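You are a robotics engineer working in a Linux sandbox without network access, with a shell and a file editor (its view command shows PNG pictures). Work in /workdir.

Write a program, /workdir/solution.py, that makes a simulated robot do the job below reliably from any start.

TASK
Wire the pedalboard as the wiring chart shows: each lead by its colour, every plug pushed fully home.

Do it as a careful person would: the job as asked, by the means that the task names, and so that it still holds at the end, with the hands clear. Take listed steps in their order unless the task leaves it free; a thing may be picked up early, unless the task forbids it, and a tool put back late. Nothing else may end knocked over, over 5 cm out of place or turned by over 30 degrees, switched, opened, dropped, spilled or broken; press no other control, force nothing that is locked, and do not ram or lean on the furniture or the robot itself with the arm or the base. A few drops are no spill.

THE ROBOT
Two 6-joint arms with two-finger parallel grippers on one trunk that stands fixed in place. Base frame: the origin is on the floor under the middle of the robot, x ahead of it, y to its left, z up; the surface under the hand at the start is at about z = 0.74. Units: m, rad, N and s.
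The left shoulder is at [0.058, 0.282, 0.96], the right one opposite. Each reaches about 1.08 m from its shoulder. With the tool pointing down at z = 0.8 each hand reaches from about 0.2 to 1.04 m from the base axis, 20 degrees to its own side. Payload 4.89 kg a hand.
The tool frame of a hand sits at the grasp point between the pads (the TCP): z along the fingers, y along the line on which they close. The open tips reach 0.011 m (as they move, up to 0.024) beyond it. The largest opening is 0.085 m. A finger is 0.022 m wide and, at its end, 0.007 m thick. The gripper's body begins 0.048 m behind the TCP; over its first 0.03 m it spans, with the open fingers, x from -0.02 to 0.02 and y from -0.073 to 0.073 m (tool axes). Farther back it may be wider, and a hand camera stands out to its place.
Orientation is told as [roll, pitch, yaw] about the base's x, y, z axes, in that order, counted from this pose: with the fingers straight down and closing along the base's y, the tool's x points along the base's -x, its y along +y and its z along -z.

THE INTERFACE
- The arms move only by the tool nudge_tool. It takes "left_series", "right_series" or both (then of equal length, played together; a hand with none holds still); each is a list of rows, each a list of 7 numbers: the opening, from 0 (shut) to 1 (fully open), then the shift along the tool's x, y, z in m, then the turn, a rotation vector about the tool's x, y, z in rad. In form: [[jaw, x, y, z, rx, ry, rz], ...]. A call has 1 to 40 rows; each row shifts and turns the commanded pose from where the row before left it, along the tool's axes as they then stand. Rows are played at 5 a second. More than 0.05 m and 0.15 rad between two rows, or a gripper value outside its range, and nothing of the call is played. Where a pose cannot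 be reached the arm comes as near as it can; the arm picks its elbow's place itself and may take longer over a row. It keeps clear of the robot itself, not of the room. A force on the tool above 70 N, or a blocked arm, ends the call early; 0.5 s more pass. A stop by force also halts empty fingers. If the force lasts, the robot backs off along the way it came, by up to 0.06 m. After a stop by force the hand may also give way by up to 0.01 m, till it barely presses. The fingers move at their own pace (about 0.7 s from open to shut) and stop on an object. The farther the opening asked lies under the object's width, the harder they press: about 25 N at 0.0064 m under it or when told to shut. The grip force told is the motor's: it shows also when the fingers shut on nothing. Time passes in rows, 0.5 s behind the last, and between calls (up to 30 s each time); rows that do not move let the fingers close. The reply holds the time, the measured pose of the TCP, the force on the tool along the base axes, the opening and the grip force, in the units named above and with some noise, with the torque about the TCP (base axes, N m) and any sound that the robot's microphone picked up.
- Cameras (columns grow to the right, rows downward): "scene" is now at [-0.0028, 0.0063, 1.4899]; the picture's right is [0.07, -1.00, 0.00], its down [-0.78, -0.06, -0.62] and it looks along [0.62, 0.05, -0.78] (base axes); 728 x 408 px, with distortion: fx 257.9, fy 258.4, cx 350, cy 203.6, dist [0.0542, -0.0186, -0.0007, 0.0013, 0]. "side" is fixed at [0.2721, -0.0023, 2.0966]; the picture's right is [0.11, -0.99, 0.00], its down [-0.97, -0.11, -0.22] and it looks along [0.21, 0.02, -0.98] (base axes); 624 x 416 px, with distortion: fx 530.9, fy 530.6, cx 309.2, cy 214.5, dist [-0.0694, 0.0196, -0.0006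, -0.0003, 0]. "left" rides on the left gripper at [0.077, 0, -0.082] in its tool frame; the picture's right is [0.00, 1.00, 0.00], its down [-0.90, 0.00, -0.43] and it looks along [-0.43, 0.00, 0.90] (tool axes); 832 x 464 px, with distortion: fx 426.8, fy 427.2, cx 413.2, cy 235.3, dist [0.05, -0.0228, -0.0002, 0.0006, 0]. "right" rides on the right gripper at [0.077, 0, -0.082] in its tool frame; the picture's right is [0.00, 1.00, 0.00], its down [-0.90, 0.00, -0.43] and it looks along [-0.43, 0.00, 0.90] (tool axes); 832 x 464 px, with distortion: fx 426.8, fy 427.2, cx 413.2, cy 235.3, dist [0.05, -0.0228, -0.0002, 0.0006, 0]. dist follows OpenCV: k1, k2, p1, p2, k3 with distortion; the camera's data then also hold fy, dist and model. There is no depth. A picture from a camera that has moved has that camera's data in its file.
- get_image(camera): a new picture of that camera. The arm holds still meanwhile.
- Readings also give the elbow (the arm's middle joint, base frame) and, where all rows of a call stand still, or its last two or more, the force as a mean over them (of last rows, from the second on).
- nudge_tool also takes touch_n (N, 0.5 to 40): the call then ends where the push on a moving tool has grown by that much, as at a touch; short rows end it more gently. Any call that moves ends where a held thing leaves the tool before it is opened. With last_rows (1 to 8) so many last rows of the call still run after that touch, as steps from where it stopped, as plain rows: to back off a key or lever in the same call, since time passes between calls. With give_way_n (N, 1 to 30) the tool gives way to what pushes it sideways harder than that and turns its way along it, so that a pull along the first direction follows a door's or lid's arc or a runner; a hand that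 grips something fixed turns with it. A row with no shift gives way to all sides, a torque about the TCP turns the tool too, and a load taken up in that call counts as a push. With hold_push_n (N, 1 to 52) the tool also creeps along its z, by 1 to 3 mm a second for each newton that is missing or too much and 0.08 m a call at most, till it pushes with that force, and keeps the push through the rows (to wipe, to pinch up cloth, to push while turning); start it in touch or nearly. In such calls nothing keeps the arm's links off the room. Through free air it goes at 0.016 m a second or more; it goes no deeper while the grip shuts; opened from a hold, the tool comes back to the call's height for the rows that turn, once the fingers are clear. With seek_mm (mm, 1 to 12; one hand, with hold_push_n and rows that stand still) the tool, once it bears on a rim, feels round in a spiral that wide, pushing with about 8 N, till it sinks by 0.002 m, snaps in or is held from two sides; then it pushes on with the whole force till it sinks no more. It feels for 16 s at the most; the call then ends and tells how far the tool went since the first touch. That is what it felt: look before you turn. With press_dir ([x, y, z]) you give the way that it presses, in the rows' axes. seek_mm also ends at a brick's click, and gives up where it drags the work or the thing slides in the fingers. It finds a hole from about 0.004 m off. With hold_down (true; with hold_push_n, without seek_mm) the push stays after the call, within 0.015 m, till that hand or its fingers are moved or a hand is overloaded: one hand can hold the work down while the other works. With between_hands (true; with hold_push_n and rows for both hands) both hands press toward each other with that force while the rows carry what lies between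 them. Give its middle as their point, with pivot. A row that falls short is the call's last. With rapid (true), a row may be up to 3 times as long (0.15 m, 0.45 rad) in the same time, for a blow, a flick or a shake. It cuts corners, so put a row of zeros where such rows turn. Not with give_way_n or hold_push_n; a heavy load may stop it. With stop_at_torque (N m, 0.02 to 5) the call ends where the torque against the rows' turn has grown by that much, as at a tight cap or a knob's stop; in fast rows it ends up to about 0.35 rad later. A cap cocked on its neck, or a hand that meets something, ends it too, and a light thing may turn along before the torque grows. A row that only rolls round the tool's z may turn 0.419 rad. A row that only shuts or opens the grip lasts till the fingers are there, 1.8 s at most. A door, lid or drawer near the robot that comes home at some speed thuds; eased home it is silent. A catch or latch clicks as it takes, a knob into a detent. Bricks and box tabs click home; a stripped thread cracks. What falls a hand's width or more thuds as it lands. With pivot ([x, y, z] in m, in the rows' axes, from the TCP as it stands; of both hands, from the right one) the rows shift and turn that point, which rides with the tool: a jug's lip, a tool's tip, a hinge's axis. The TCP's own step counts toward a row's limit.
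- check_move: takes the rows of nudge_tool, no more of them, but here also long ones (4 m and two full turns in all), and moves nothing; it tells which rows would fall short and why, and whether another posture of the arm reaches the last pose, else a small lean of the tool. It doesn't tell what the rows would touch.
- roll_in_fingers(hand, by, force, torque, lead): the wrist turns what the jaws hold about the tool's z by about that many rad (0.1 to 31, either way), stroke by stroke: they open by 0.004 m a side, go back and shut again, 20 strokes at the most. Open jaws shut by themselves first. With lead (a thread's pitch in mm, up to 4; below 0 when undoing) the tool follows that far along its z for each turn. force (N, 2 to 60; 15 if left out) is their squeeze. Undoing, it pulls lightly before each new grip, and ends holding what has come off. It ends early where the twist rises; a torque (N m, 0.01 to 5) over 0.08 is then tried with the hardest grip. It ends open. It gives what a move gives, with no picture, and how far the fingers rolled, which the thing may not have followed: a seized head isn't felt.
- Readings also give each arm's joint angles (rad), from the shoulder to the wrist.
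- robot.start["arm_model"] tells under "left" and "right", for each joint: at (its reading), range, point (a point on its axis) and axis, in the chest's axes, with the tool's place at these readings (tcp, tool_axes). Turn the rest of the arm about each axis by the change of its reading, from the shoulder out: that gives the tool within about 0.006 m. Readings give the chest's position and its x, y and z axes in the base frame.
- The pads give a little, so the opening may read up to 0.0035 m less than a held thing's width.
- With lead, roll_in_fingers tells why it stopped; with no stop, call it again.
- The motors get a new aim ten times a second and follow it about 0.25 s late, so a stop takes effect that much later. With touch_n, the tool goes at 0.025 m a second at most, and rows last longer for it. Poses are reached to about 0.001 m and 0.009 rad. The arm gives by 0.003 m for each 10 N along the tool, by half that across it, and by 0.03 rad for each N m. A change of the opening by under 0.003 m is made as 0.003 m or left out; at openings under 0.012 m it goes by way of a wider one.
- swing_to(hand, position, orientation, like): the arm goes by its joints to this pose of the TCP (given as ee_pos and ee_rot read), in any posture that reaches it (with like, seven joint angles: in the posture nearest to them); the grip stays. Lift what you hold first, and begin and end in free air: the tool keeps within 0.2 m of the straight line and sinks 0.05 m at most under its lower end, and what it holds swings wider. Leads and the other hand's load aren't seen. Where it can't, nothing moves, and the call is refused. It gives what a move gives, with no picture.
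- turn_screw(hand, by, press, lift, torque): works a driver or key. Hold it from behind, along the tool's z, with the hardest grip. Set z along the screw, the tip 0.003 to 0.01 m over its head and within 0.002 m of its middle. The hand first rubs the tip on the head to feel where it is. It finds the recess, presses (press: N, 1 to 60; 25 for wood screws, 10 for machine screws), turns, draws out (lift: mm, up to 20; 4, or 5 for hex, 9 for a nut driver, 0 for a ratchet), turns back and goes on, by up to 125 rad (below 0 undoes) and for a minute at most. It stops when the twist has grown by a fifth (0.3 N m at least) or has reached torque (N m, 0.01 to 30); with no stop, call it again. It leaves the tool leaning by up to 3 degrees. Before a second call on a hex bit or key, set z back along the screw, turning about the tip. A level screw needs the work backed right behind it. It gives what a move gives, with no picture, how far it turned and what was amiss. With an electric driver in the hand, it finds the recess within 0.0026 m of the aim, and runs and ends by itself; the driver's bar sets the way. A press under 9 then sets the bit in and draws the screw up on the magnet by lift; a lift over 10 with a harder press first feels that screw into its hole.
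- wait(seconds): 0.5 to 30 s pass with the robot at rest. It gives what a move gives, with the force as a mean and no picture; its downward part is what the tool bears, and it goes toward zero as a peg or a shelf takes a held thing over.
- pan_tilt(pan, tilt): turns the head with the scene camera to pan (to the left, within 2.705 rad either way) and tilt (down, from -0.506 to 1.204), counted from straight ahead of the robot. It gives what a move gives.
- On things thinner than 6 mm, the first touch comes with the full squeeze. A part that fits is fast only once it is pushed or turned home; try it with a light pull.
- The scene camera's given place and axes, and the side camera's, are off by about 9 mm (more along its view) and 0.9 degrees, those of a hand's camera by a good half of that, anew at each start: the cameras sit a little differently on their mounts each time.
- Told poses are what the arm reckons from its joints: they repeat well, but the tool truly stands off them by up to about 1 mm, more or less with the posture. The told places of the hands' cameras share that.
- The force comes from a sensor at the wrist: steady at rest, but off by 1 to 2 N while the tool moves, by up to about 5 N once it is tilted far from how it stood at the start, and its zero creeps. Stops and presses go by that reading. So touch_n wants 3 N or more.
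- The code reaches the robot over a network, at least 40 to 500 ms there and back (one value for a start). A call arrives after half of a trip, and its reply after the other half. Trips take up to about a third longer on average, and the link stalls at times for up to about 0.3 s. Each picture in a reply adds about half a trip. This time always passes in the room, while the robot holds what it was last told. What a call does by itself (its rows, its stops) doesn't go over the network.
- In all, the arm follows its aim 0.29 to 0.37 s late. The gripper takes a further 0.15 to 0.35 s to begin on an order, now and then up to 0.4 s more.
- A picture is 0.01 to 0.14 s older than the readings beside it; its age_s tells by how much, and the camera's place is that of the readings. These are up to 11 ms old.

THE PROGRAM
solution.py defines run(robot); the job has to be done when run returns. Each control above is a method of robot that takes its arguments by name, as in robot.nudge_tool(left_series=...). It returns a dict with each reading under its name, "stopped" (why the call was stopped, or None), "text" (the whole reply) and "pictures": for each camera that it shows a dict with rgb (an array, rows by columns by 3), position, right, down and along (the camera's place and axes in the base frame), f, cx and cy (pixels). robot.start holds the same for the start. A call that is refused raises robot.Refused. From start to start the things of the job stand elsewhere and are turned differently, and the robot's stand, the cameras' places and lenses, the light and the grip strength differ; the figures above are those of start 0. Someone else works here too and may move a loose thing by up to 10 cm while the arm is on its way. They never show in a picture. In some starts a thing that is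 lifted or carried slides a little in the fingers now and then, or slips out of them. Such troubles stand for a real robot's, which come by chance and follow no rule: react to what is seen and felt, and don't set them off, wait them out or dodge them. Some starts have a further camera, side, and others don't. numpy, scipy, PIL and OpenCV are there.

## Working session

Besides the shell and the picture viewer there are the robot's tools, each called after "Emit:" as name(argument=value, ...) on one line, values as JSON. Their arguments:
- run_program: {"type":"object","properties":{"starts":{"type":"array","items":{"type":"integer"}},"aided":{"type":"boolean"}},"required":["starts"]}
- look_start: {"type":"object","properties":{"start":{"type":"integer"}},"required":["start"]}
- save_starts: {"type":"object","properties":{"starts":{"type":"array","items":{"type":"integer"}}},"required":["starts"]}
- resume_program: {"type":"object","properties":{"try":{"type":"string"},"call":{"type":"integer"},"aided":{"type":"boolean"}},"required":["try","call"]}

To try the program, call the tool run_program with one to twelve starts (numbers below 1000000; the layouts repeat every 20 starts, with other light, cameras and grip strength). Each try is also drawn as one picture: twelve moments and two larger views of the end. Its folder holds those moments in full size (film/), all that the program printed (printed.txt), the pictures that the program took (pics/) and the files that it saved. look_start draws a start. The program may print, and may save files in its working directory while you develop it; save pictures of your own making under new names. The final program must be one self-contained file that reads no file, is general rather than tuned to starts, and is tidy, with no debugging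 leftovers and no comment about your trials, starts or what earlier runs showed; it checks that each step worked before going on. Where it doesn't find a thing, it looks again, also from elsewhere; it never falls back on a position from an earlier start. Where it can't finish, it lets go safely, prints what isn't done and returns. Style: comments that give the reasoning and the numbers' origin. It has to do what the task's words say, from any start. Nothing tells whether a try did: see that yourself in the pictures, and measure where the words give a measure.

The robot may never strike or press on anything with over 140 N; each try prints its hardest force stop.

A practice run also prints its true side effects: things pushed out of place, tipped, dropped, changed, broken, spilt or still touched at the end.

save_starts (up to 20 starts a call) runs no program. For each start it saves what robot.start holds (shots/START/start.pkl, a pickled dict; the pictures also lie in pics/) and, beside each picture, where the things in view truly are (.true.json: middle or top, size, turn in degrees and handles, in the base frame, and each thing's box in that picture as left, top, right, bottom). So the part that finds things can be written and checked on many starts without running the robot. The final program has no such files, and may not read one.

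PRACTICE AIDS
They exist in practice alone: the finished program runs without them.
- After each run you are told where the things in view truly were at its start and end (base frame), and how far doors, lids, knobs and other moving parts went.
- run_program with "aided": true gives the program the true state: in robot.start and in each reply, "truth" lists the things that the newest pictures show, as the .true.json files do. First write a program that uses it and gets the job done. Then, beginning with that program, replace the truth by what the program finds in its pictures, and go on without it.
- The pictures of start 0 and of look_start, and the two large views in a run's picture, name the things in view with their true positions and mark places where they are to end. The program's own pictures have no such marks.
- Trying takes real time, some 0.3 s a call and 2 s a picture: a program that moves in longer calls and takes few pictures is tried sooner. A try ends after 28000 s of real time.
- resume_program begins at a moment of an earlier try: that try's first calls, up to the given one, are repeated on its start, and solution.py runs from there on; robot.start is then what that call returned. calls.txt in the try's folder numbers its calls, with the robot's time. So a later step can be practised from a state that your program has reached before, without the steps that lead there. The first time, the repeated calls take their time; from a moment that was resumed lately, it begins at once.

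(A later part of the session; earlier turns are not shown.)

View /workdir/v/scenes0.png

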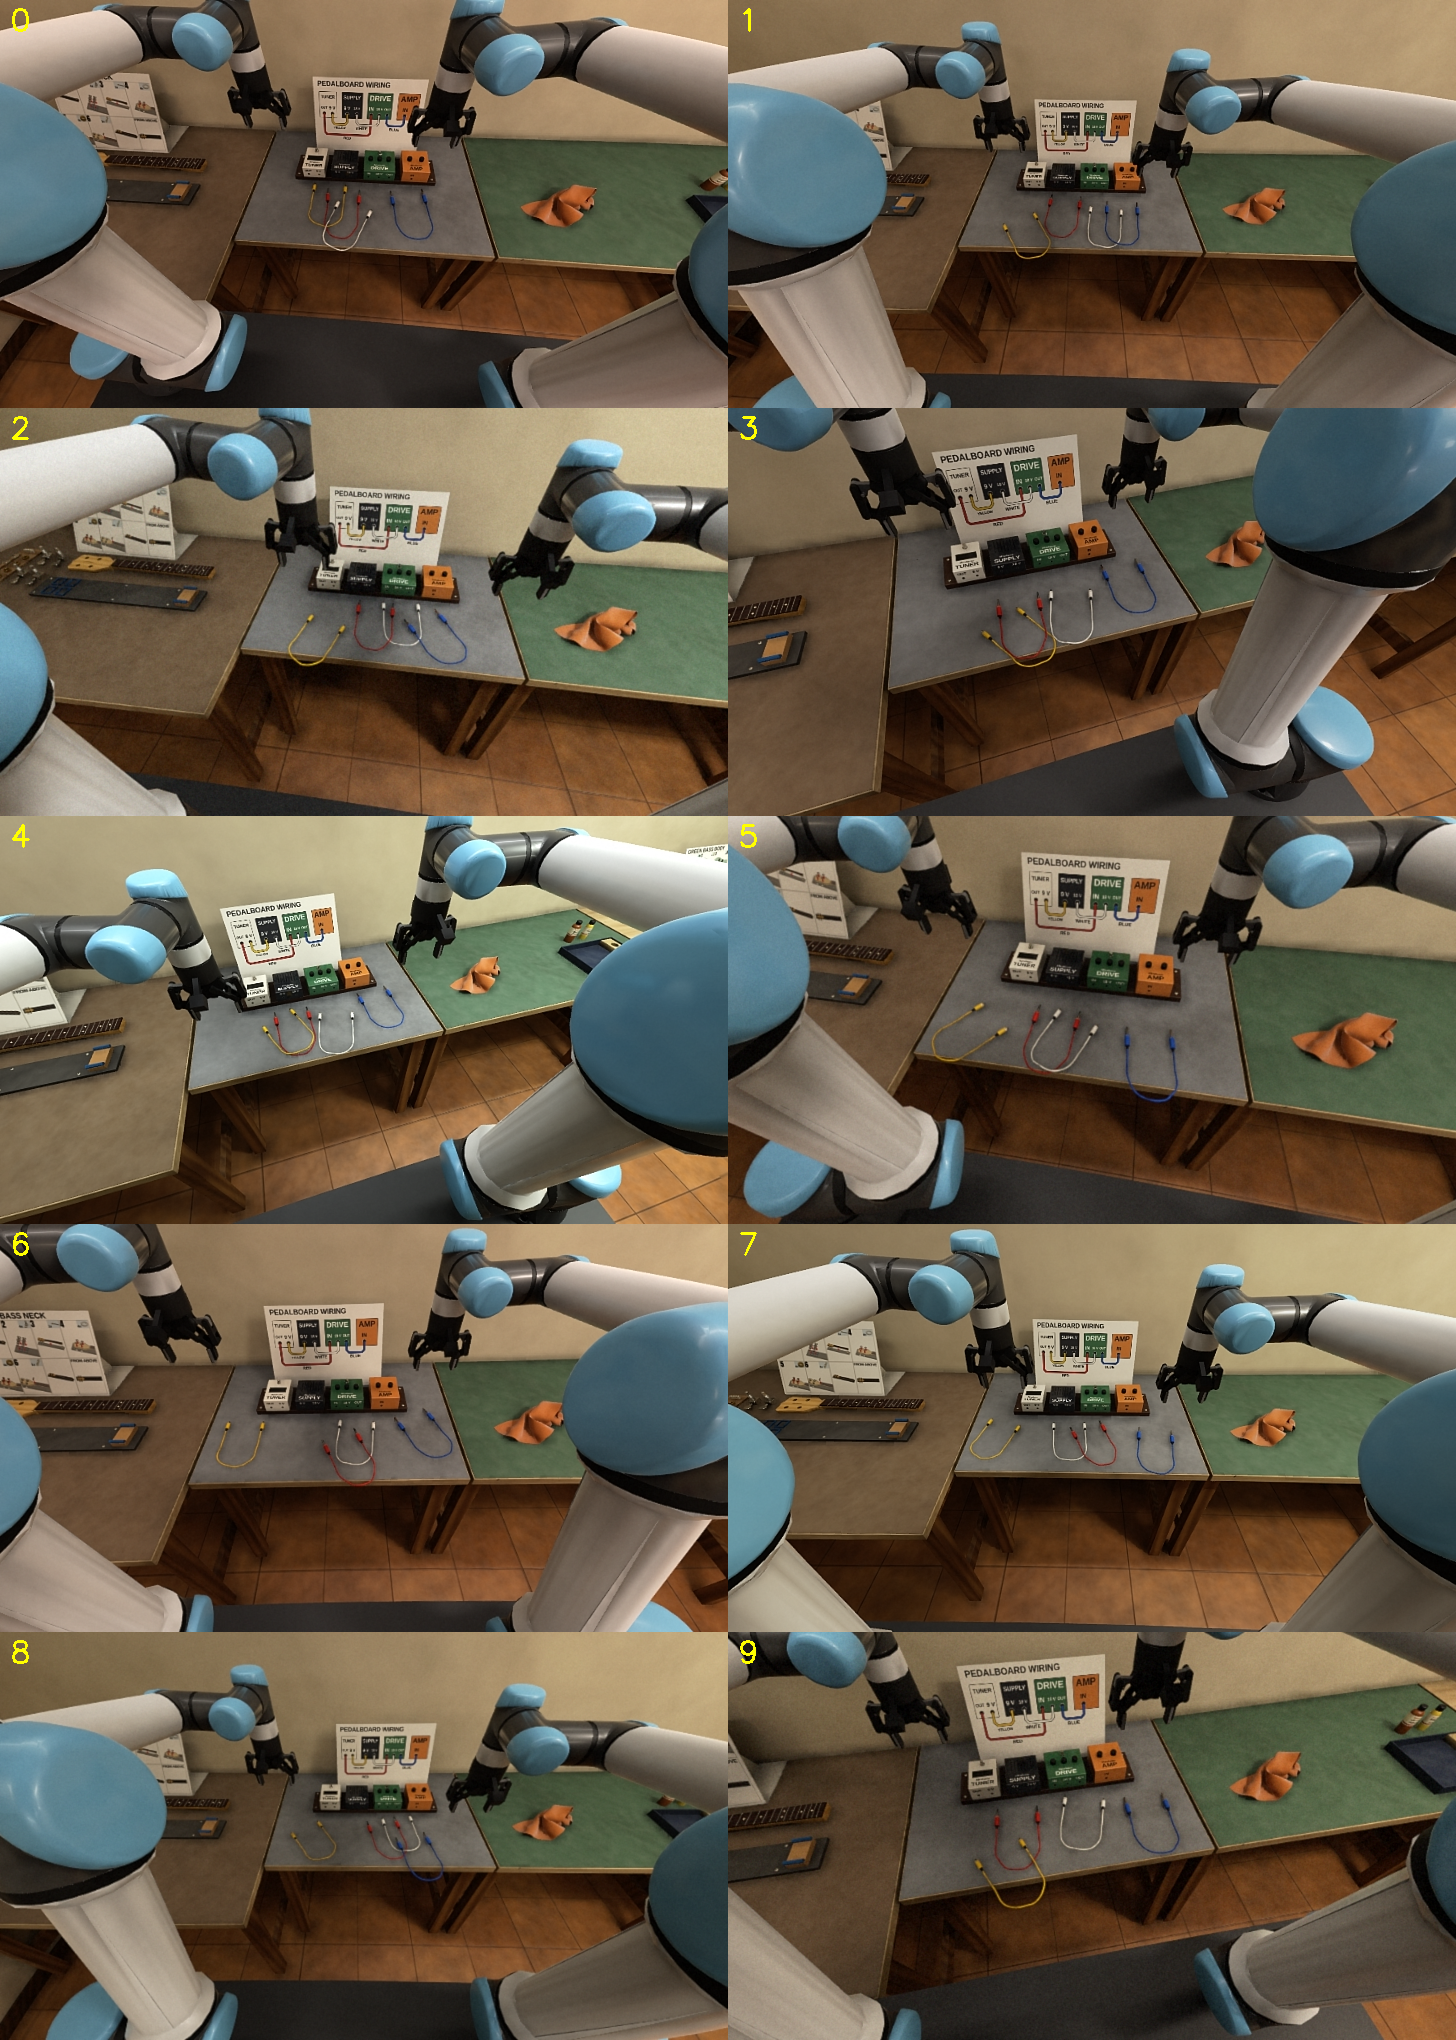

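View /workdir/v/scenes1.png

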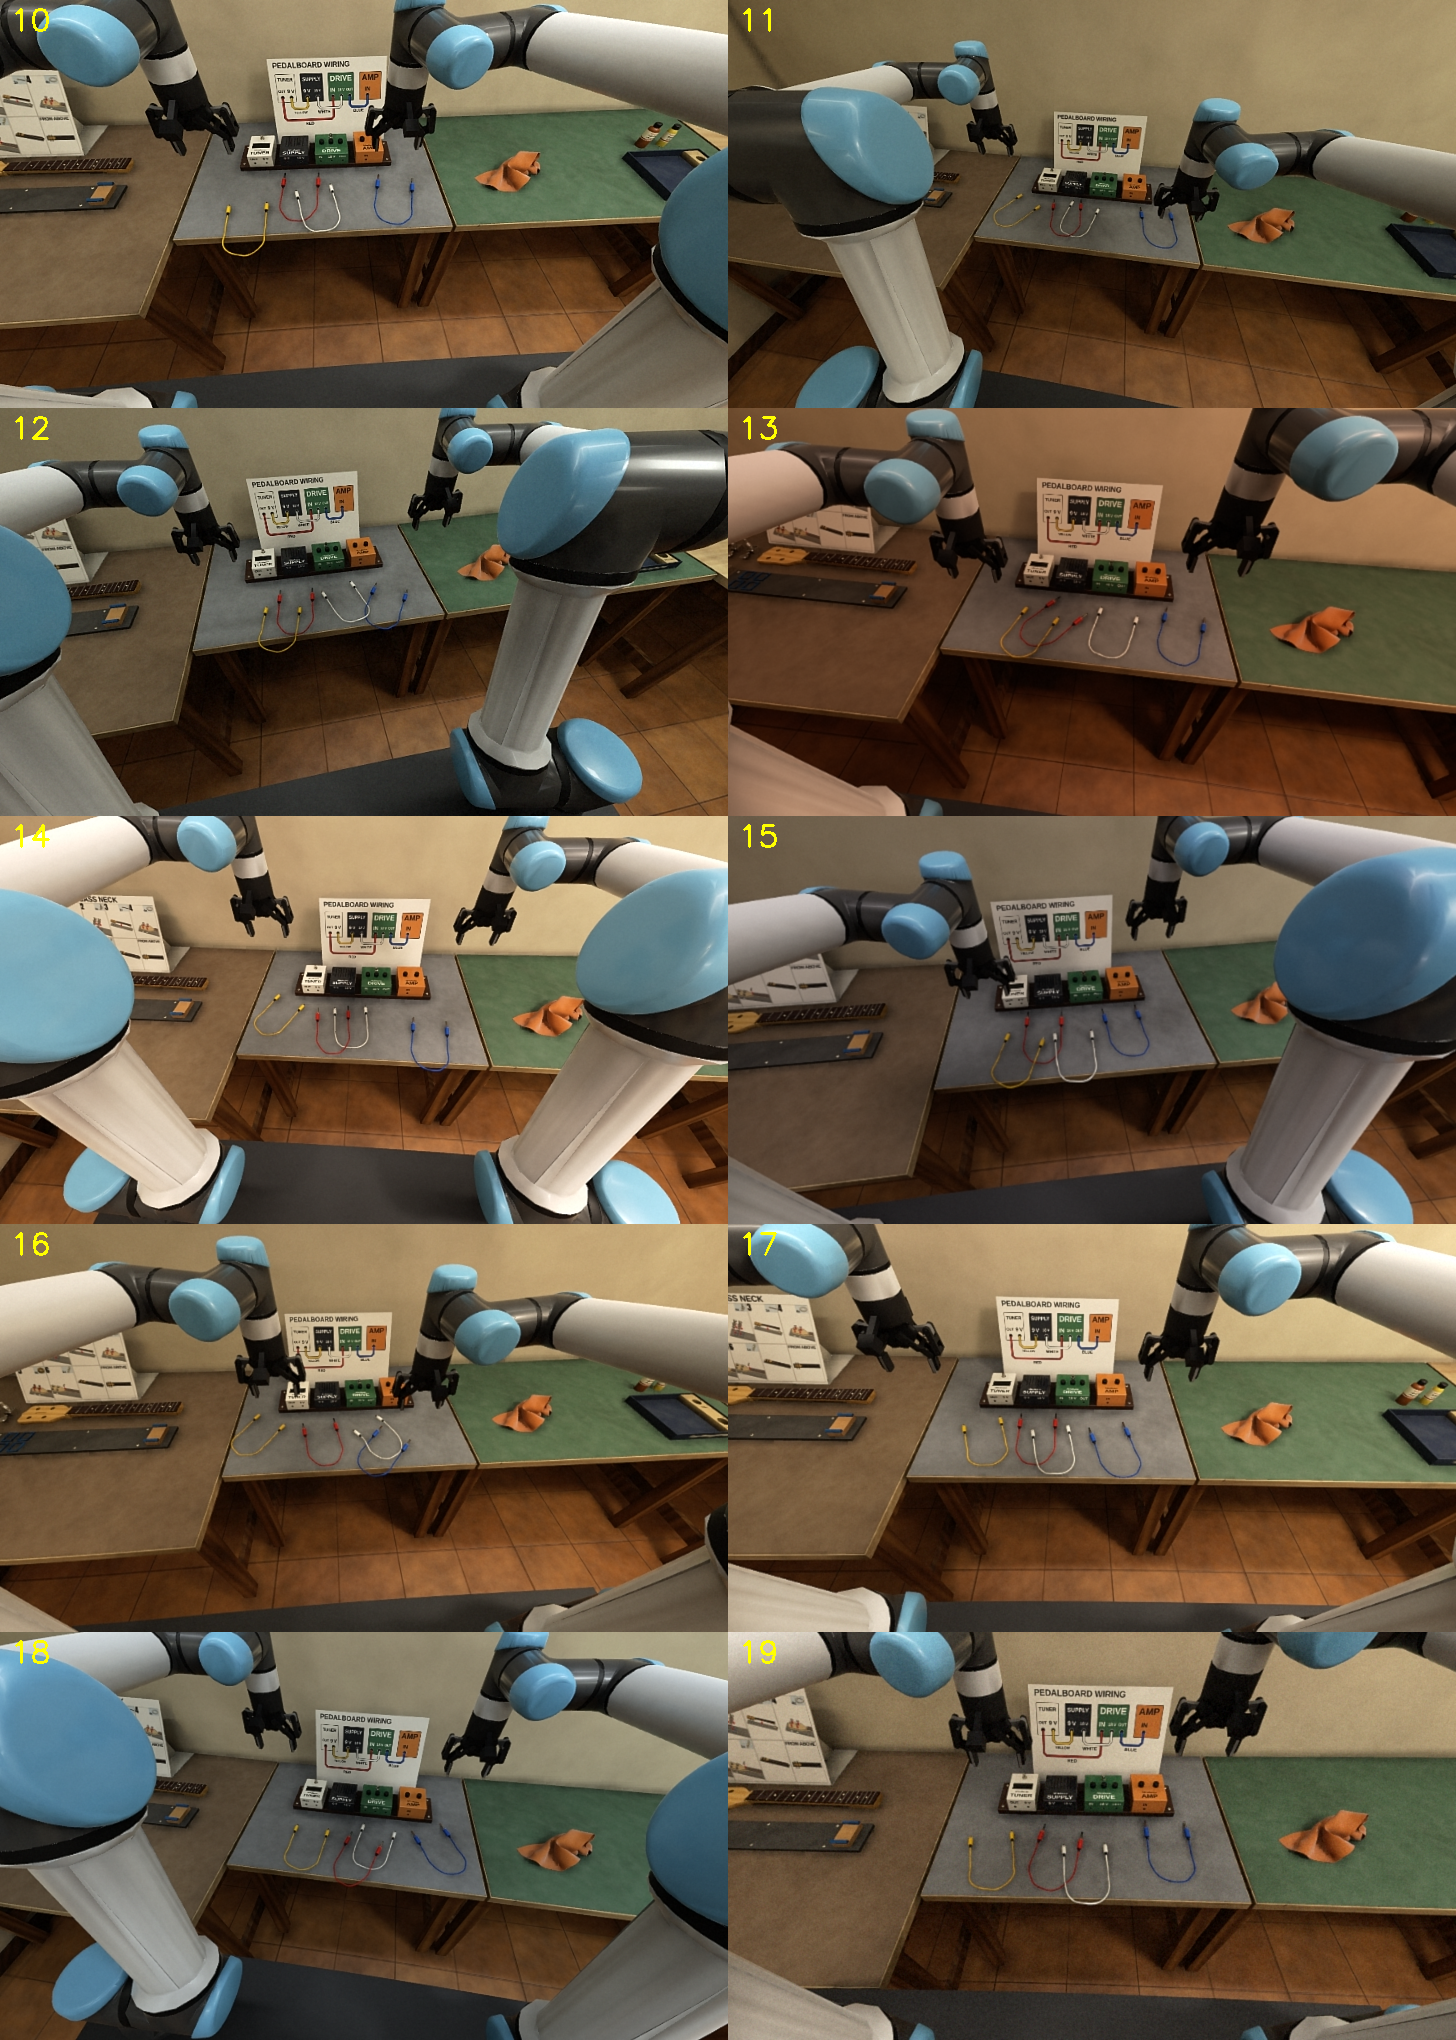

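```bash
cd /workdir; python3 -c "
import pickle,cv2,numpy as np,json
s=pickle.load(open('shots/0/start.pkl','rb'))
a=s['pictures']['side']['rgb'][10:300,200:470,::-1]
cv2.imwrite('v/a.png',cv2.resize(a,None,fx=4,fy=4,interpolation=cv2.INTER_CUBIC))
a=s['pictures']['left']['rgb'][:,:416,::-1]
b=s['pictures']['right']['rgb'][:,300:716,::-1]
cv2.imwrite('v/b.png',cv2.resize(np.hstack([b,a]),None,fx=2,fy=2,interpolation=cv2.INTER_CUBIC))
for i in range(20):
    t=json.load(open(f'shots/{i}/pics/000_scene.true.json'))['things']
    print(i,' | '.join('%s %.3f %.3f %.3f %d'%(x['name'][0],*x['centre'],x['yaw']+90) for x in t if 'plug' in x['name']))
print({x['name'] for i in range(20) for c in ['scene','side','left','right'] for x in json.load(open(f'shots/{i}/pics/000_{c}.true.json'))['things']})
"
```

```text
0 y 0.645 0.197 0.746 0 | y 0.642 0.077 0.746 -1 | r 0.609 0.139 0.747 6 | r 0.606 0.021 0.747 -1 | w 0.567 0.099 0.746 -16 | w 0.533 -0.020 0.746 -21 | b 0.610 -0.102 0.747 8 | b 0.626 -0.221 0.747 8
1 y 0.628 0.281 0.746 31 | y 0.689 0.178 0.746 31 | r 0.776 0.128 0.747 -5 | r 0.766 0.009 0.747 -5 | w 0.730 -0.034 0.746 -6 | w 0.717 -0.154 0.746 -6 | b 0.743 -0.100 0.747 -4 | b 0.739 -0.220 0.747 -5
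2 y 0.696 0.239 0.746 -18 | y 0.659 0.126 0.746 -18 | r 0.770 0.082 0.747 1 | r 0.768 -0.038 0.747 -1 | w 0.787 -0.006 0.746 4 | w 0.796 -0.125 0.746 4 | b 0.700 -0.097 0.747 31 | b 0.760 -0.200 0.747 30
3 y 0.535 0.082 0.746 32 | y 0.590 -0.023 0.746 33 | r 0.617 0.038 0.747 -2 | r 0.613 -0.081 0.747 -4 | w 0.627 -0.120 0.746 -14 | w 0.598 -0.236 0.746 -14 | b 0.672 -0.306 0.747 -1 | b 0.670 -0.426 0.747 -1
4 y 0.719 0.090 0.746 21 | y 0.780 -0.016 0.746 25 | r 0.759 0.050 0.747 3 | r 0.757 -0.070 0.747 2 | w 0.729 -0.108 0.746 -13 | w 0.701 -0.225 0.746 -13 | b 0.780 -0.280 0.747 5 | b 0.790 -0.399 0.747 5
5 y 0.573 0.412 0.746 -39 | y 0.498 0.318 0.746 -39 | r 0.572 0.238 0.747 -3 | r 0.566 0.118 0.747 -4 | w 0.583 0.180 0.746 -20 | w 0.542 0.068 0.746 -20 | b 0.531 -0.025 0.747 5 | b 0.541 -0.143 0.747 5
6 y 0.726 0.419 0.746 -1 | y 0.724 0.299 0.746 -1 | r 0.625 0.072 0.747 23 | r 0.672 -0.036 0.747 21 | w 0.731 0.026 0.746 -6 | w 0.717 -0.091 0.746 -5 | b 0.722 -0.184 0.747 23 | b 0.768 -0.295 0.747 23
7 y 0.837 0.366 0.746 -18 | y 0.800 0.251 0.746 -18 | r 0.779 0.034 0.747 23 | r 0.819 -0.077 0.747 19 | w 0.817 0.112 0.746 4 | w 0.819 -0.008 0.746 4 | b 0.781 -0.213 0.747 -9 | b 0.763 -0.332 0.747 -9
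8 y 0.694 0.242 0.746 34 | y 0.761 0.142 0.746 34 | r 0.743 -0.067 0.747 12 | r 0.769 -0.185 0.747 12 | w 0.776 -0.129 0.746 9 | w 0.795 -0.248 0.746 8 | b 0.652 -0.181 0.747 13 | b 0.680 -0.296 0.747 14
9 y 0.461 0.179 0.746 25 | y 0.509 0.058 0.746 23 | r 0.611 0.125 0.747 -4 | r 0.603 0.006 0.747 -4 | w 0.642 -0.083 0.746 -15 | w 0.610 -0.199 0.746 -15 | b 0.587 -0.268 0.747 -2 | b 0.583 -0.388 0.747 -2
10 y 0.650 0.337 0.746 3 | y 0.655 0.218 0.746 3 | r 0.775 0.171 0.747 -3 | r 0.770 0.051 0.747 -3 | w 0.704 0.122 0.746 13 | w 0.728 0.006 0.746 11 | b 0.751 -0.158 0.747 -12 | b 0.726 -0.276 0.747 -12
11 y 0.850 0.426 0.746 -32 | y 0.786 0.324 0.746 -32 | r 0.815 0.258 0.747 7 | r 0.831 0.139 0.747 6 | w 0.835 0.181 0.746 -13 | w 0.804 0.063 0.746 -13 | b 0.818 -0.122 0.747 5 | b 0.829 -0.241 0.747 5
12 y 0.723 0.153 0.746 -10 | y 0.702 0.036 0.746 -11 | r 0.784 0.103 0.747 -5 | r 0.773 -0.017 0.747 -5 | w 0.765 -0.060 0.746 18 | w 0.801 -0.176 0.746 17 | b 0.762 -0.251 0.747 -30 | b 0.705 -0.358 0.747 -30
13 y 0.726 0.268 0.746 -19 | y 0.692 0.159 0.746 -19 | r 0.777 0.184 0.747 -37 | r 0.711 0.084 0.747 -35 | w 0.756 0.023 0.746 -12 | w 0.731 -0.095 0.746 -12 | b 0.768 -0.188 0.747 -14 | b 0.738 -0.305 0.747 -14
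14 y 0.720 0.350 0.746 -26 | y 0.668 0.242 0.746 -26 | r 0.634 0.172 0.747 7 | r 0.649 0.055 0.747 3 | w 0.654 0.108 0.746 6 | w 0.667 -0.012 0.746 6 | b 0.602 -0.189 0.747 -7 | b 0.587 -0.307 0.747 -7
15 y 0.612 0.180 0.746 -17 | y 0.578 0.065 0.746 -19 | r 0.683 0.114 0.747 -5 | r 0.673 -0.005 0.747 -5 | w 0.596 0.021 0.746 1 | w 0.593 -0.102 0.746 -1 | b 0.670 -0.157 0.747 3 | b 0.676 -0.276 0.747 3
16 y 0.816 0.311 0.746 -32 | y 0.752 0.209 0.746 -32 | r 0.733 0.123 0.747 10 | r 0.754 0.005 0.747 10 | w 0.706 -0.075 0.746 38 | w 0.780 -0.169 0.746 38 | b 0.708 -0.150 0.747 -38 | b 0.634 -0.244 0.747 -38
17 y 0.680 0.358 0.746 19 | y 0.719 0.244 0.746 19 | r 0.719 0.178 0.747 1 | r 0.721 0.058 0.747 1 | w 0.664 0.130 0.746 11 | w 0.686 0.013 0.746 10 | b 0.657 -0.066 0.747 14 | b 0.686 -0.182 0.747 14
18 y 0.633 0.290 0.746 -3 | y 0.627 0.170 0.746 -3 | r 0.613 0.088 0.747 -15 | r 0.582 -0.028 0.747 -17 | w 0.674 0.041 0.746 -10 | w 0.652 -0.077 0.746 -11 | b 0.651 -0.157 0.747 25 | b 0.702 -0.265 0.747 25
19 y 0.572 0.340 0.746 12 | y 0.596 0.222 0.746 12 | r 0.608 0.135 0.747 -11 | r 0.579 0.018 0.747 -8 | w 0.547 0.065 0.746 4 | w 0.555 -0.054 0.746 4 | b 0.629 -0.178 0.747 0 | b 0.629 -0.298 0.747 0
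{'white plug', 'yellow lead', 'wiring chart', 'red lead', 'white lead', 'yellow plug', 'blue lead', 'blue plug', 'red plug'}
```

View /workdir/v/a.png

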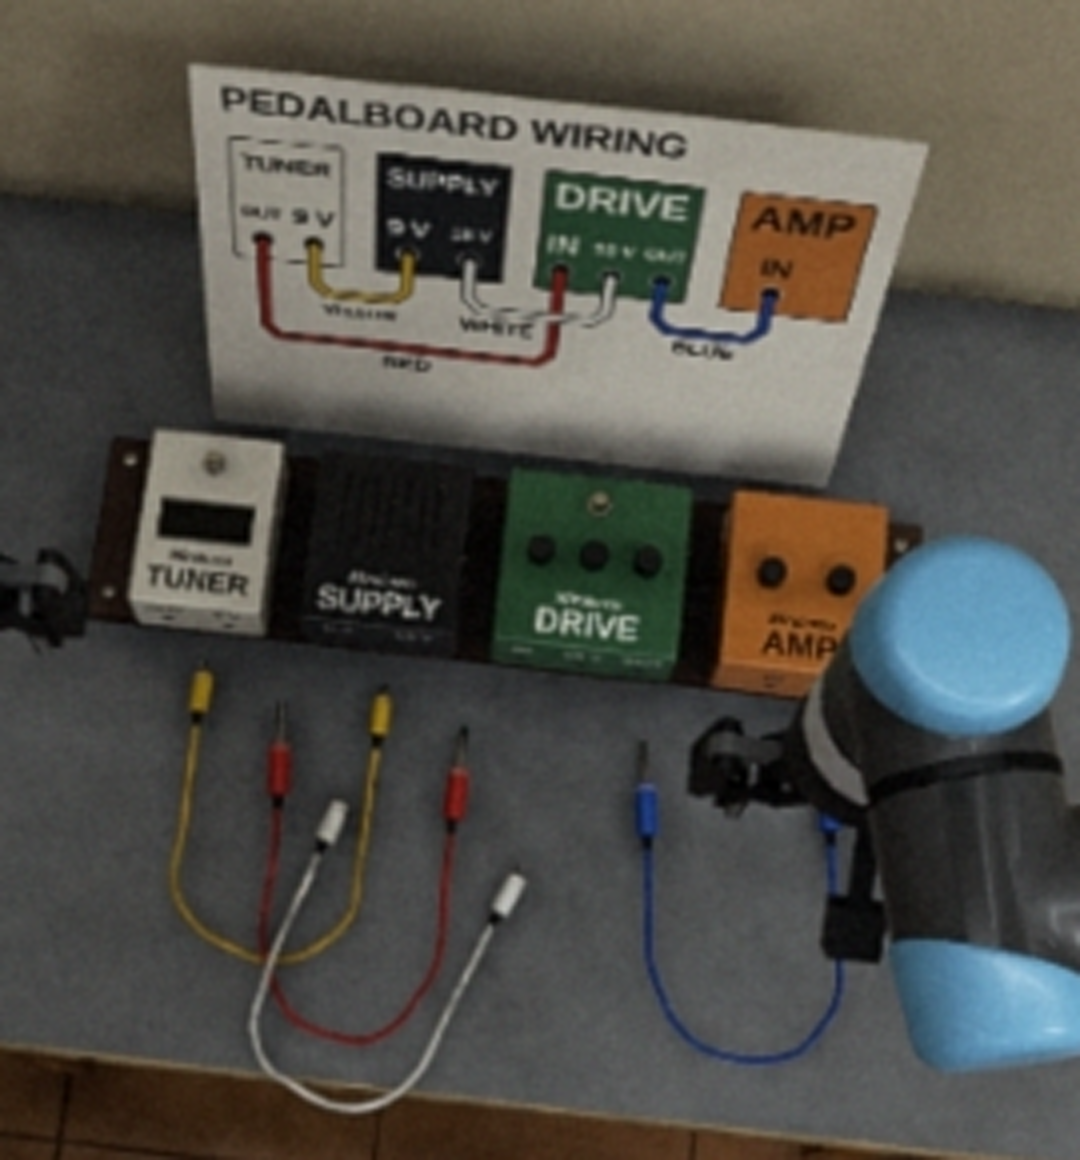

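View /workdir/v/b.png

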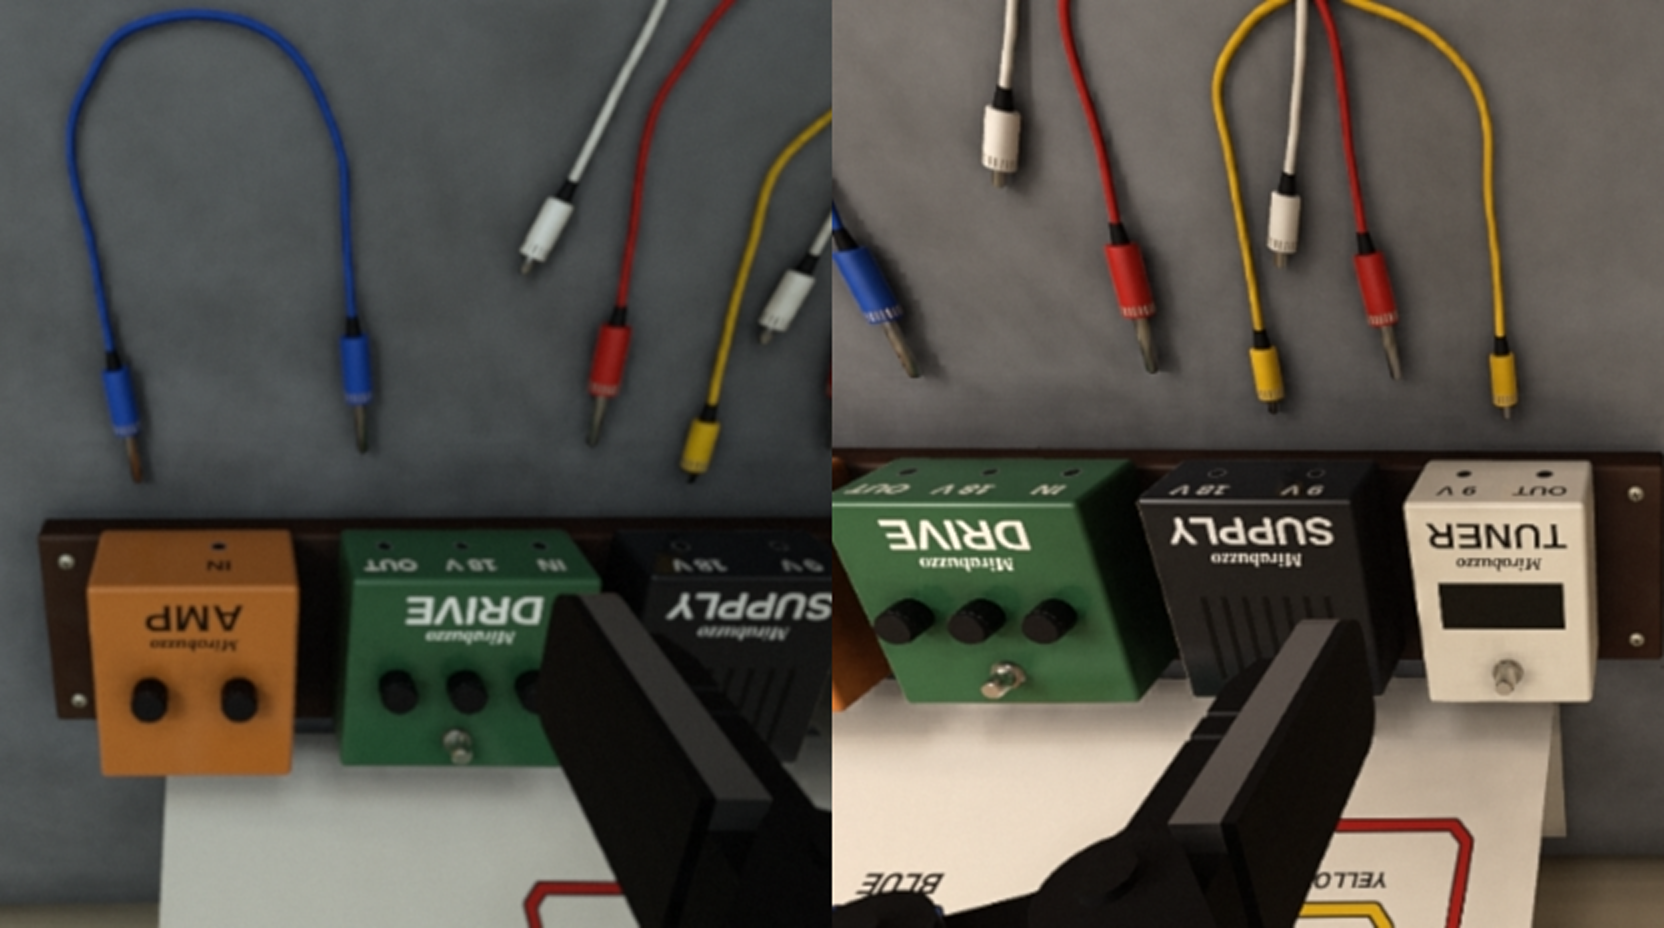

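```bash
cd /workdir; python3 -c "
import pickle,cv2,numpy as np,json
from scipy.spatial.transform import Rotation as Ro
np.set_printoptions(precision=4,suppress=True,linewidth=200)
for i in range(20):
  s=pickle.load(open(f'shots/{i}/start.pkl','rb'))
  o=[]
  for h in ['left','right']:
    R=Ro.from_euler('xyz',s[h+'_ee_rot']).as_matrix()@np.diag([-1,1,-1.])
    p=s['pictures'][h]
    o+= [R.T@(p['position']-s[h+'_ee_pos']), R.T@p['along'], p['f'],p['cx'],p['dist'][:2]]
  print(i,*o)
  for c in ['scene','side','left','right']:
    for x in json.load(open(f'shots/{i}/pics/000_{c}.true.json'))['things']:
      if 'chart' in x['name'] and i<4: print(c,x)
"
```

```text
0 [ 0.0766  0.     -0.0805] [-0.4308 -0.0012  0.9025] 426.8 413.2 [ 0.05   -0.0228] [ 0.0773  0.0002 -0.0826] [-0.4301 -0.0021  0.9028] 426.8 413.2 [ 0.05   -0.0228]
1 [ 0.0773  0.0001 -0.0807] [-0.4295  0.0002  0.9031] 426.8 413.2 [ 0.05   -0.0228] [ 0.0761 -0.0001 -0.0826] [-0.4289  0.      0.9034] 426.8 413.2 [ 0.05   -0.0228]
2 [ 0.0766  0.0001 -0.0811] [-0.4305  0.0011  0.9026] 426.8 413.2 [ 0.05   -0.0228] [ 0.0766 -0.0007 -0.0825] [-0.4305  0.0013  0.9026] 426.8 413.2 [ 0.05   -0.0228]
3 [ 0.0768  0.0003 -0.0809] [-0.4292  0.001   0.9032] 426.8 413.2 [ 0.05   -0.0228] [ 0.0774 -0.0003 -0.0824] [-0.4283  0.0009  0.9037] 426.8 413.2 [ 0.05   -0.0228]
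scene {'name': 'wiring chart', 'centre': [0.957, -0.092, 0.885], 'size': [0.42, 0.136, 0.29], 'yaw': -89.0, 'tilt': 0, 'foot_top_z': [0.74, 1.03], 'box': [203, 25, 355, 143]}
side {'name': 'wiring chart', 'centre': [0.957, -0.092, 0.885], 'size': [0.42, 0.136, 0.29], 'yaw': -89.0, 'tilt': 0, 'foot_top_z': [0.74, 1.03], 'box': [352, 96, 551, 275]}
left {'name': 'wiring chart', 'centre': [0.957, -0.092, 0.885], 'size': [0.42, 0.136, 0.29], 'yaw': -89.0, 'tilt': 0, 'foot_top_z': [0.74, 1.03], 'box': [46, 370, 408, 475]}
right {'name': 'wiring chart', 'centre': [0.957, -0.092, 0.885], 'size': [0.42, 0.136, 0.29], 'yaw': -89.0, 'tilt': 0, 'foot_top_z': [0.74, 1.03], 'box': [445, 361, 846, 475]}
4 [ 0.0763  0.0001 -0.0812] [-0.4286 -0.0003  0.9035] 426.8 413.2 [ 0.05   -0.0228] [ 0.0773 -0.0008 -0.0821] [-0.4291  0.0001  0.9033] 426.8 413.2 [ 0.05   -0.0228]
5 [ 0.0772 -0.0005 -0.0812] [-0.4304  0.0003  0.9026] 426.8 413.2 [ 0.05   -0.0228] [ 0.0768  0.0004 -0.0827] [-0.4313  0.0004  0.9022] 426.8 413.2 [ 0.05   -0.0228]
6 [ 0.0774  0.0003 -0.0811] [-0.4306  0.0003  0.9026] 426.8 413.2 [ 0.05   -0.0228] [ 0.0762  0.0001 -0.0826] [-0.4304 -0.0004  0.9026] 426.8 413.2 [ 0.05   -0.0228]
7 [ 0.0768  0.0004 -0.0809] [-0.4303  0.0015  0.9027] 426.8 413.2 [ 0.05   -0.0228] [ 0.0769 -0.0007 -0.0826] [-0.4304  0.0015  0.9027] 426.8 413.2 [ 0.05   -0.0228]
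8 [ 0.0767  0.0002 -0.0808] [-0.4317  0.0018  0.9021] 426.8 413.2 [ 0.05   -0.0228] [ 0.0768 -0.0007 -0.0829] [-0.4311  0.0014  0.9024] 426.8 413.2 [ 0.05   -0.0228]
9 [ 0.0766  0.0001 -0.0812] [-0.4319  0.0001  0.902 ] 426.8 413.2 [ 0.05   -0.0228] [ 0.0767 -0.0005 -0.0824] [-0.4325 -0.0002  0.9017] 426.8 413.2 [ 0.05   -0.0228]
10 [ 0.0773  0.0001 -0.0808] [-0.4285  0.0005  0.9035] 426.8 413.2 [ 0.05   -0.0228] [ 0.0764  0.0006 -0.0826] [-0.4277  0.0008  0.9039] 426.8 413.2 [ 0.05   -0.0228]
11 [ 0.0771  0.0001 -0.0811] [-0.429   0.0001  0.9033] 426.8 413.2 [ 0.05   -0.0228] [ 0.0767  0.0005 -0.082 ] [-0.4296 -0.0002  0.9031] 426.8 413.2 [ 0.05   -0.0228]
12 [ 0.077  -0.0005 -0.081 ] [-0.4299  0.0002  0.9028] 426.8 413.2 [ 0.05   -0.0228] [ 0.0766  0.0005 -0.0821] [-0.4309  0.0007  0.9024] 426.8 413.2 [ 0.05   -0.0228]
13 [ 0.0769  0.0001 -0.0811] [-0.4304  0.0013  0.9027] 426.8 413.2 [ 0.05   -0.0228] [ 0.0763 -0.     -0.0825] [-0.4313  0.0004  0.9021] 426.8 413.2 [ 0.05   -0.0228]
14 [ 0.0767 -0.0001 -0.0809] [-0.4321  0.0001  0.9019] 426.8 413.2 [ 0.05   -0.0228] [ 0.0776  0.0002 -0.0825] [-0.4324 -0.0001  0.9017] 426.8 413.2 [ 0.05   -0.0228]
15 [ 0.0769 -0.0002 -0.0806] [-0.4315 -0.0008  0.9021] 426.8 413.2 [ 0.05   -0.0228] [ 0.0774 -0.0002 -0.0825] [-0.4311 -0.0009  0.9023] 426.8 413.2 [ 0.05   -0.0228]
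16 [ 0.0773  0.0004 -0.0809] [-0.4309  0.0012  0.9024] 426.8 413.2 [ 0.05   -0.0228] [ 0.0764  0.     -0.0824] [-0.4314  0.0008  0.9022] 426.8 413.2 [ 0.05   -0.0228]
17 [ 0.0765 -0.0001 -0.0812] [-0.4289  0.0007  0.9033] 426.8 413.2 [ 0.05   -0.0228] [ 0.0774 -0.0001 -0.0821] [-0.4292 -0.0005  0.9032] 426.8 413.2 [ 0.05   -0.0228]
18 [ 0.0768 -0.0003 -0.081 ] [-0.4307 -0.0001  0.9025] 426.8 413.2 [ 0.05   -0.0228] [ 0.0775  0.0006 -0.083 ] [-0.4305 -0.0005  0.9026] 426.8 413.2 [ 0.05   -0.0228]
19 [ 0.0768  0.0004 -0.081 ] [-0.4308 -0.0003  0.9025] 426.8 413.2 [ 0.05   -0.0228] [ 0.0769 -0.0004 -0.0825] [-0.4309  0.      0.9024] 426.8 413.2 [ 0.05   -0.0228]
```

```bash
cd /workdir; cat > solution.py <<'EOF'
import numpy as np, pickle, os, time
from scipy.spatial.transform import Rotation as Ro
np.set_printoptions(precision=4,suppress=True,linewidth=200)
DOWN=np.diag([-1.,1,-1])
def pose(r,h): return np.array(r[h+'_ee_pos']), Ro.from_euler('xyz',r[h+'_ee_rot']).as_matrix()@DOWN
def ori(yaw,pitch,roll=0): return Ro.from_euler('xyz',[roll,-pitch,yaw]).as_matrix()@DOWN
def rows(p0,R0,p1,R1,jaw,step=0.04,astep=0.12):
    rv=Ro.from_matrix(R0.T@R1).as_rotvec()
    n=int(max(1,np.ceil(np.linalg.norm(p1-p0)/step),np.ceil(np.linalg.norm(rv)/astep)))
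    out=[]
    for i in range(n):
        Ri=R0@Ro.from_rotvec(rv*i/n).as_matrix()
        out.append([jaw,*(Ri.T@(p1-p0)/n),*(rv/n)])
    return [[float(x) for x in r] for r in out]
def run(robot):
    print(os.getcwd(), os.listdir('.'), [m for m in dir(robot) if m[0]!='_'])
    r=robot.start
    log=[]
    def go(h,p,R,jaw=1):
        nonlocal r
        t=time.time()
        r=robot.nudge_tool(**{h+'_series':rows(*pose(r,h),np.array(p),R,jaw)})
        print('go',p,r[h+'_ee_pos'],r[h+'_ee_rot'],r['stopped'],list(r['pictures']),r['time'],time.time()-t)
    def pic(h):
        t=time.time()
        q=robot.get_image(camera=h)
        print('pic',time.time()-t, list(q))
        log.append((h,q,r))
    go('left',[0.55,0.42,1.05],ori(0,0))
    print(r['text'])
    for (x,y,z,yaw,pit) in [(0.62,-0.13,0.88,0,0.45),(0.64,-0.15,0.83,0,0.6),(0.64,-0.05,0.83,0,0.6),(0.64,0.06,0.83,0,0.6),(0.64,0.16,0.83,0,0.6),(0.58,0.02,0.86,0,0.6),(0.58,-0.1,0.86,0.5,0.6),(0.58,0.1,0.86,-0.4,0.6),(0.66,0.0,0.95,0,0.1),(0.6,0.09,0.80,0,0.2),(0.62,-0.1,0.80,0.14,0.2)]:
        go('right',[x,y,z],ori(yaw,pit)); pic('right')
    print(log[-1][1]['text'])
    for j in (0.3,0.14,0):
        go('right',[0.62,-0.1,0.80],ori(0.14,0.2),j); r=robot.wait(seconds=1); pic('right'); print(r['right_grip_width'])
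    pic('scene'); pic('side')
    pickle.dump(log,open('log.pkl','wb'))
EOF
```

```text
(no output)
```

Emit:
run_program(starts=[0], aided=true)

```text
start 0: the program ran to its end; ended at 38 s after 34 calls; force stops 0; side effects: none; picture: runs/002_start0/film.png
truly, at the start (base frame, m): yellow lead middle [0.537, 0.137, 0.743]; yellow plug middle [0.645, 0.197, 0.746], turned -90.0 degrees; yellow plug middle [0.642, 0.077, 0.746], turned -91.0 degrees; red lead middle [0.49, 0.078, 0.744]; red plug middle [0.609, 0.139, 0.747], turned -84.0 degrees; red plug middle [0.606, 0.021, 0.747], turned -91.0 degrees; white lead middle [0.448, 0.072, 0.745]; white plug middle [0.567, 0.099, 0.746], turned -106.0 degrees; white plug middle [0.533, -0.02, 0.746], turned -111.0 degrees; blue lead middle [0.503, -0.178, 0.743]; blue plug middle [0.61, -0.102, 0.747], turned -82.0 degrees; blue plug middle [0.626, -0.221, 0.747], turned -82.0 degrees
truly, at the end (base frame, m): yellow lead middle [0.537, 0.137, 0.743]; yellow plug middle [0.645, 0.197, 0.746], turned -90.0 degrees; yellow plug middle [0.642, 0.077, 0.746], turned -91.0 degrees; red lead middle [0.49, 0.078, 0.744]; red plug middle [0.609, 0.139, 0.747], turned -84.0 degrees; red plug middle [0.606, 0.021, 0.747], turned -91.0 degrees; white lead middle [0.448, 0.072, 0.745]; white plug middle [0.567, 0.099, 0.746], turned -106.0 degrees; white plug middle [0.533, -0.02, 0.746], turned -111.0 degrees; blue lead middle [0.503, -0.178, 0.743]; blue plug middle [0.61, -0.102, 0.747], turned -82.0 degrees; blue plug middle [0.626, -0.221, 0.747], turned -82.0 degrees; wiring chart middle [0.907, 0.005, 0.885], turned -90.0 degrees
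1464844 ['stopped', 'text', 'taken', 'truth', 'pictures']
go [0.64, -0.15, 0.83] [0.6404, -0.15, 0.8303] [0.005, -0.604, -0.004] None [] 5.4 0.5916035175323486
pic 1.3348584175109863 ['stopped', 'text', 'taken', 'truth', 'pictures']
go [0.64, -0.05, 0.83] [0.6401, -0.0502, 0.83] [0.0, -0.598, 0.002] None [] 7.3 0.6544642448425293
pic 0.9576680660247803 ['stopped', 'text', 'taken', 'truth', 'pictures']
go [0.64, 0.06, 0.83] [0.6395, 0.0599, 0.8288] [-0.003, -0.599, 0.002] None [] 9.2 0.6155083179473877
pic 1.0103976726531982 ['stopped', 'text', 'taken', 'truth', 'pictures']
go [0.64, 0.16, 0.83] [0.6405, 0.1599, 0.8312] [-0.003, -0.599, 0.002] None [] 11.0 0.6478750705718994
pic 1.2144041061401367 ['stopped', 'text', 'taken', 'truth', 'pictures']
go [0.58, 0.02, 0.86] [0.5794, 0.0204, 0.859] [0.011, -0.606, -0.005] None [] 13.1 0.7175495624542236
pic 0.983292818069458 ['stopped', 'text', 'taken', 'truth', 'pictures']
go [0.58, -0.1, 0.86] [0.5799, -0.1002, 0.8608] [-0.001, -0.597, 0.499] None [] 15.4 0.8203163146972656
pic 1.045680046081543 ['stopped', 'text', 'taken', 'truth', 'pictures']
go [0.58, 0.1, 0.86] [0.5805, 0.1001, 0.8592] [-0.003, -0.602, -0.396] None [] 18.2 0.9848804473876953
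pic 1.1730988025665283 ['stopped', 'text', 'taken', 'truth', 'pictures']
go [0.66, 0.0, 0.95] [0.6599, -0.0003, 0.95] [0.003, -0.101, -0.002] None [] 20.8 0.8307244777679443
pic 0.8646793365478516 ['stopped', 'text', 'taken', 'truth', 'pictures']
go [0.6, 0.09, 0.8] [0.5995, 0.0896, 0.8] [-0.003, -0.195, -0.004] None [] 23.1 0.7944681644439697
pic 0.9317693710327148 ['stopped', 'text', 'taken', 'truth', 'pictures']
go [0.62, -0.1, 0.8] [0.6208, -0.0999, 0.7996] [0.002, -0.204, 0.143] None [] 25.4 0.9866814613342285
pic 0.9338076114654541 ['stopped', 'text', 'taken', 'truth', 'pictures']
taken
go [0.62, -0.1, 0.8] [0.6203, -0.0998, 0.7994] [-0.003, -0.202, 0.143] None [] 27.5 0.6482951641082764
pic 1.2422575950622559 ['stopped', 'text', 'taken', 'truth', 'pictures']
0.0252
go [0.62, -0.1, 0.8] [0.6206, -0.0998, 0.8007] [-0.004, -0.194, 0.134] None [] 31.3 0.6502890586853027
pic 0.8396477699279785 ['stopped', 'text', 'taken', 'truth', 'pictures']
0.0121
go [0.62, -0.1, 0.8] [0.6194, -0.1001, 0.7997] [0.005, -0.204, 0.141] None [] 35.1 0.6772682666778564
pic 0.8667123317718506 ['stopped', 'text', 'taken', 'truth', 'pictures']
0.0
pic 0.8224434852600098 ['stopped', 'text', 'taken', 'truth', 'pictures']
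pic 0.6329073905944824 ['stopped', 'text', 'taken', 'truth', 'pictures']
```

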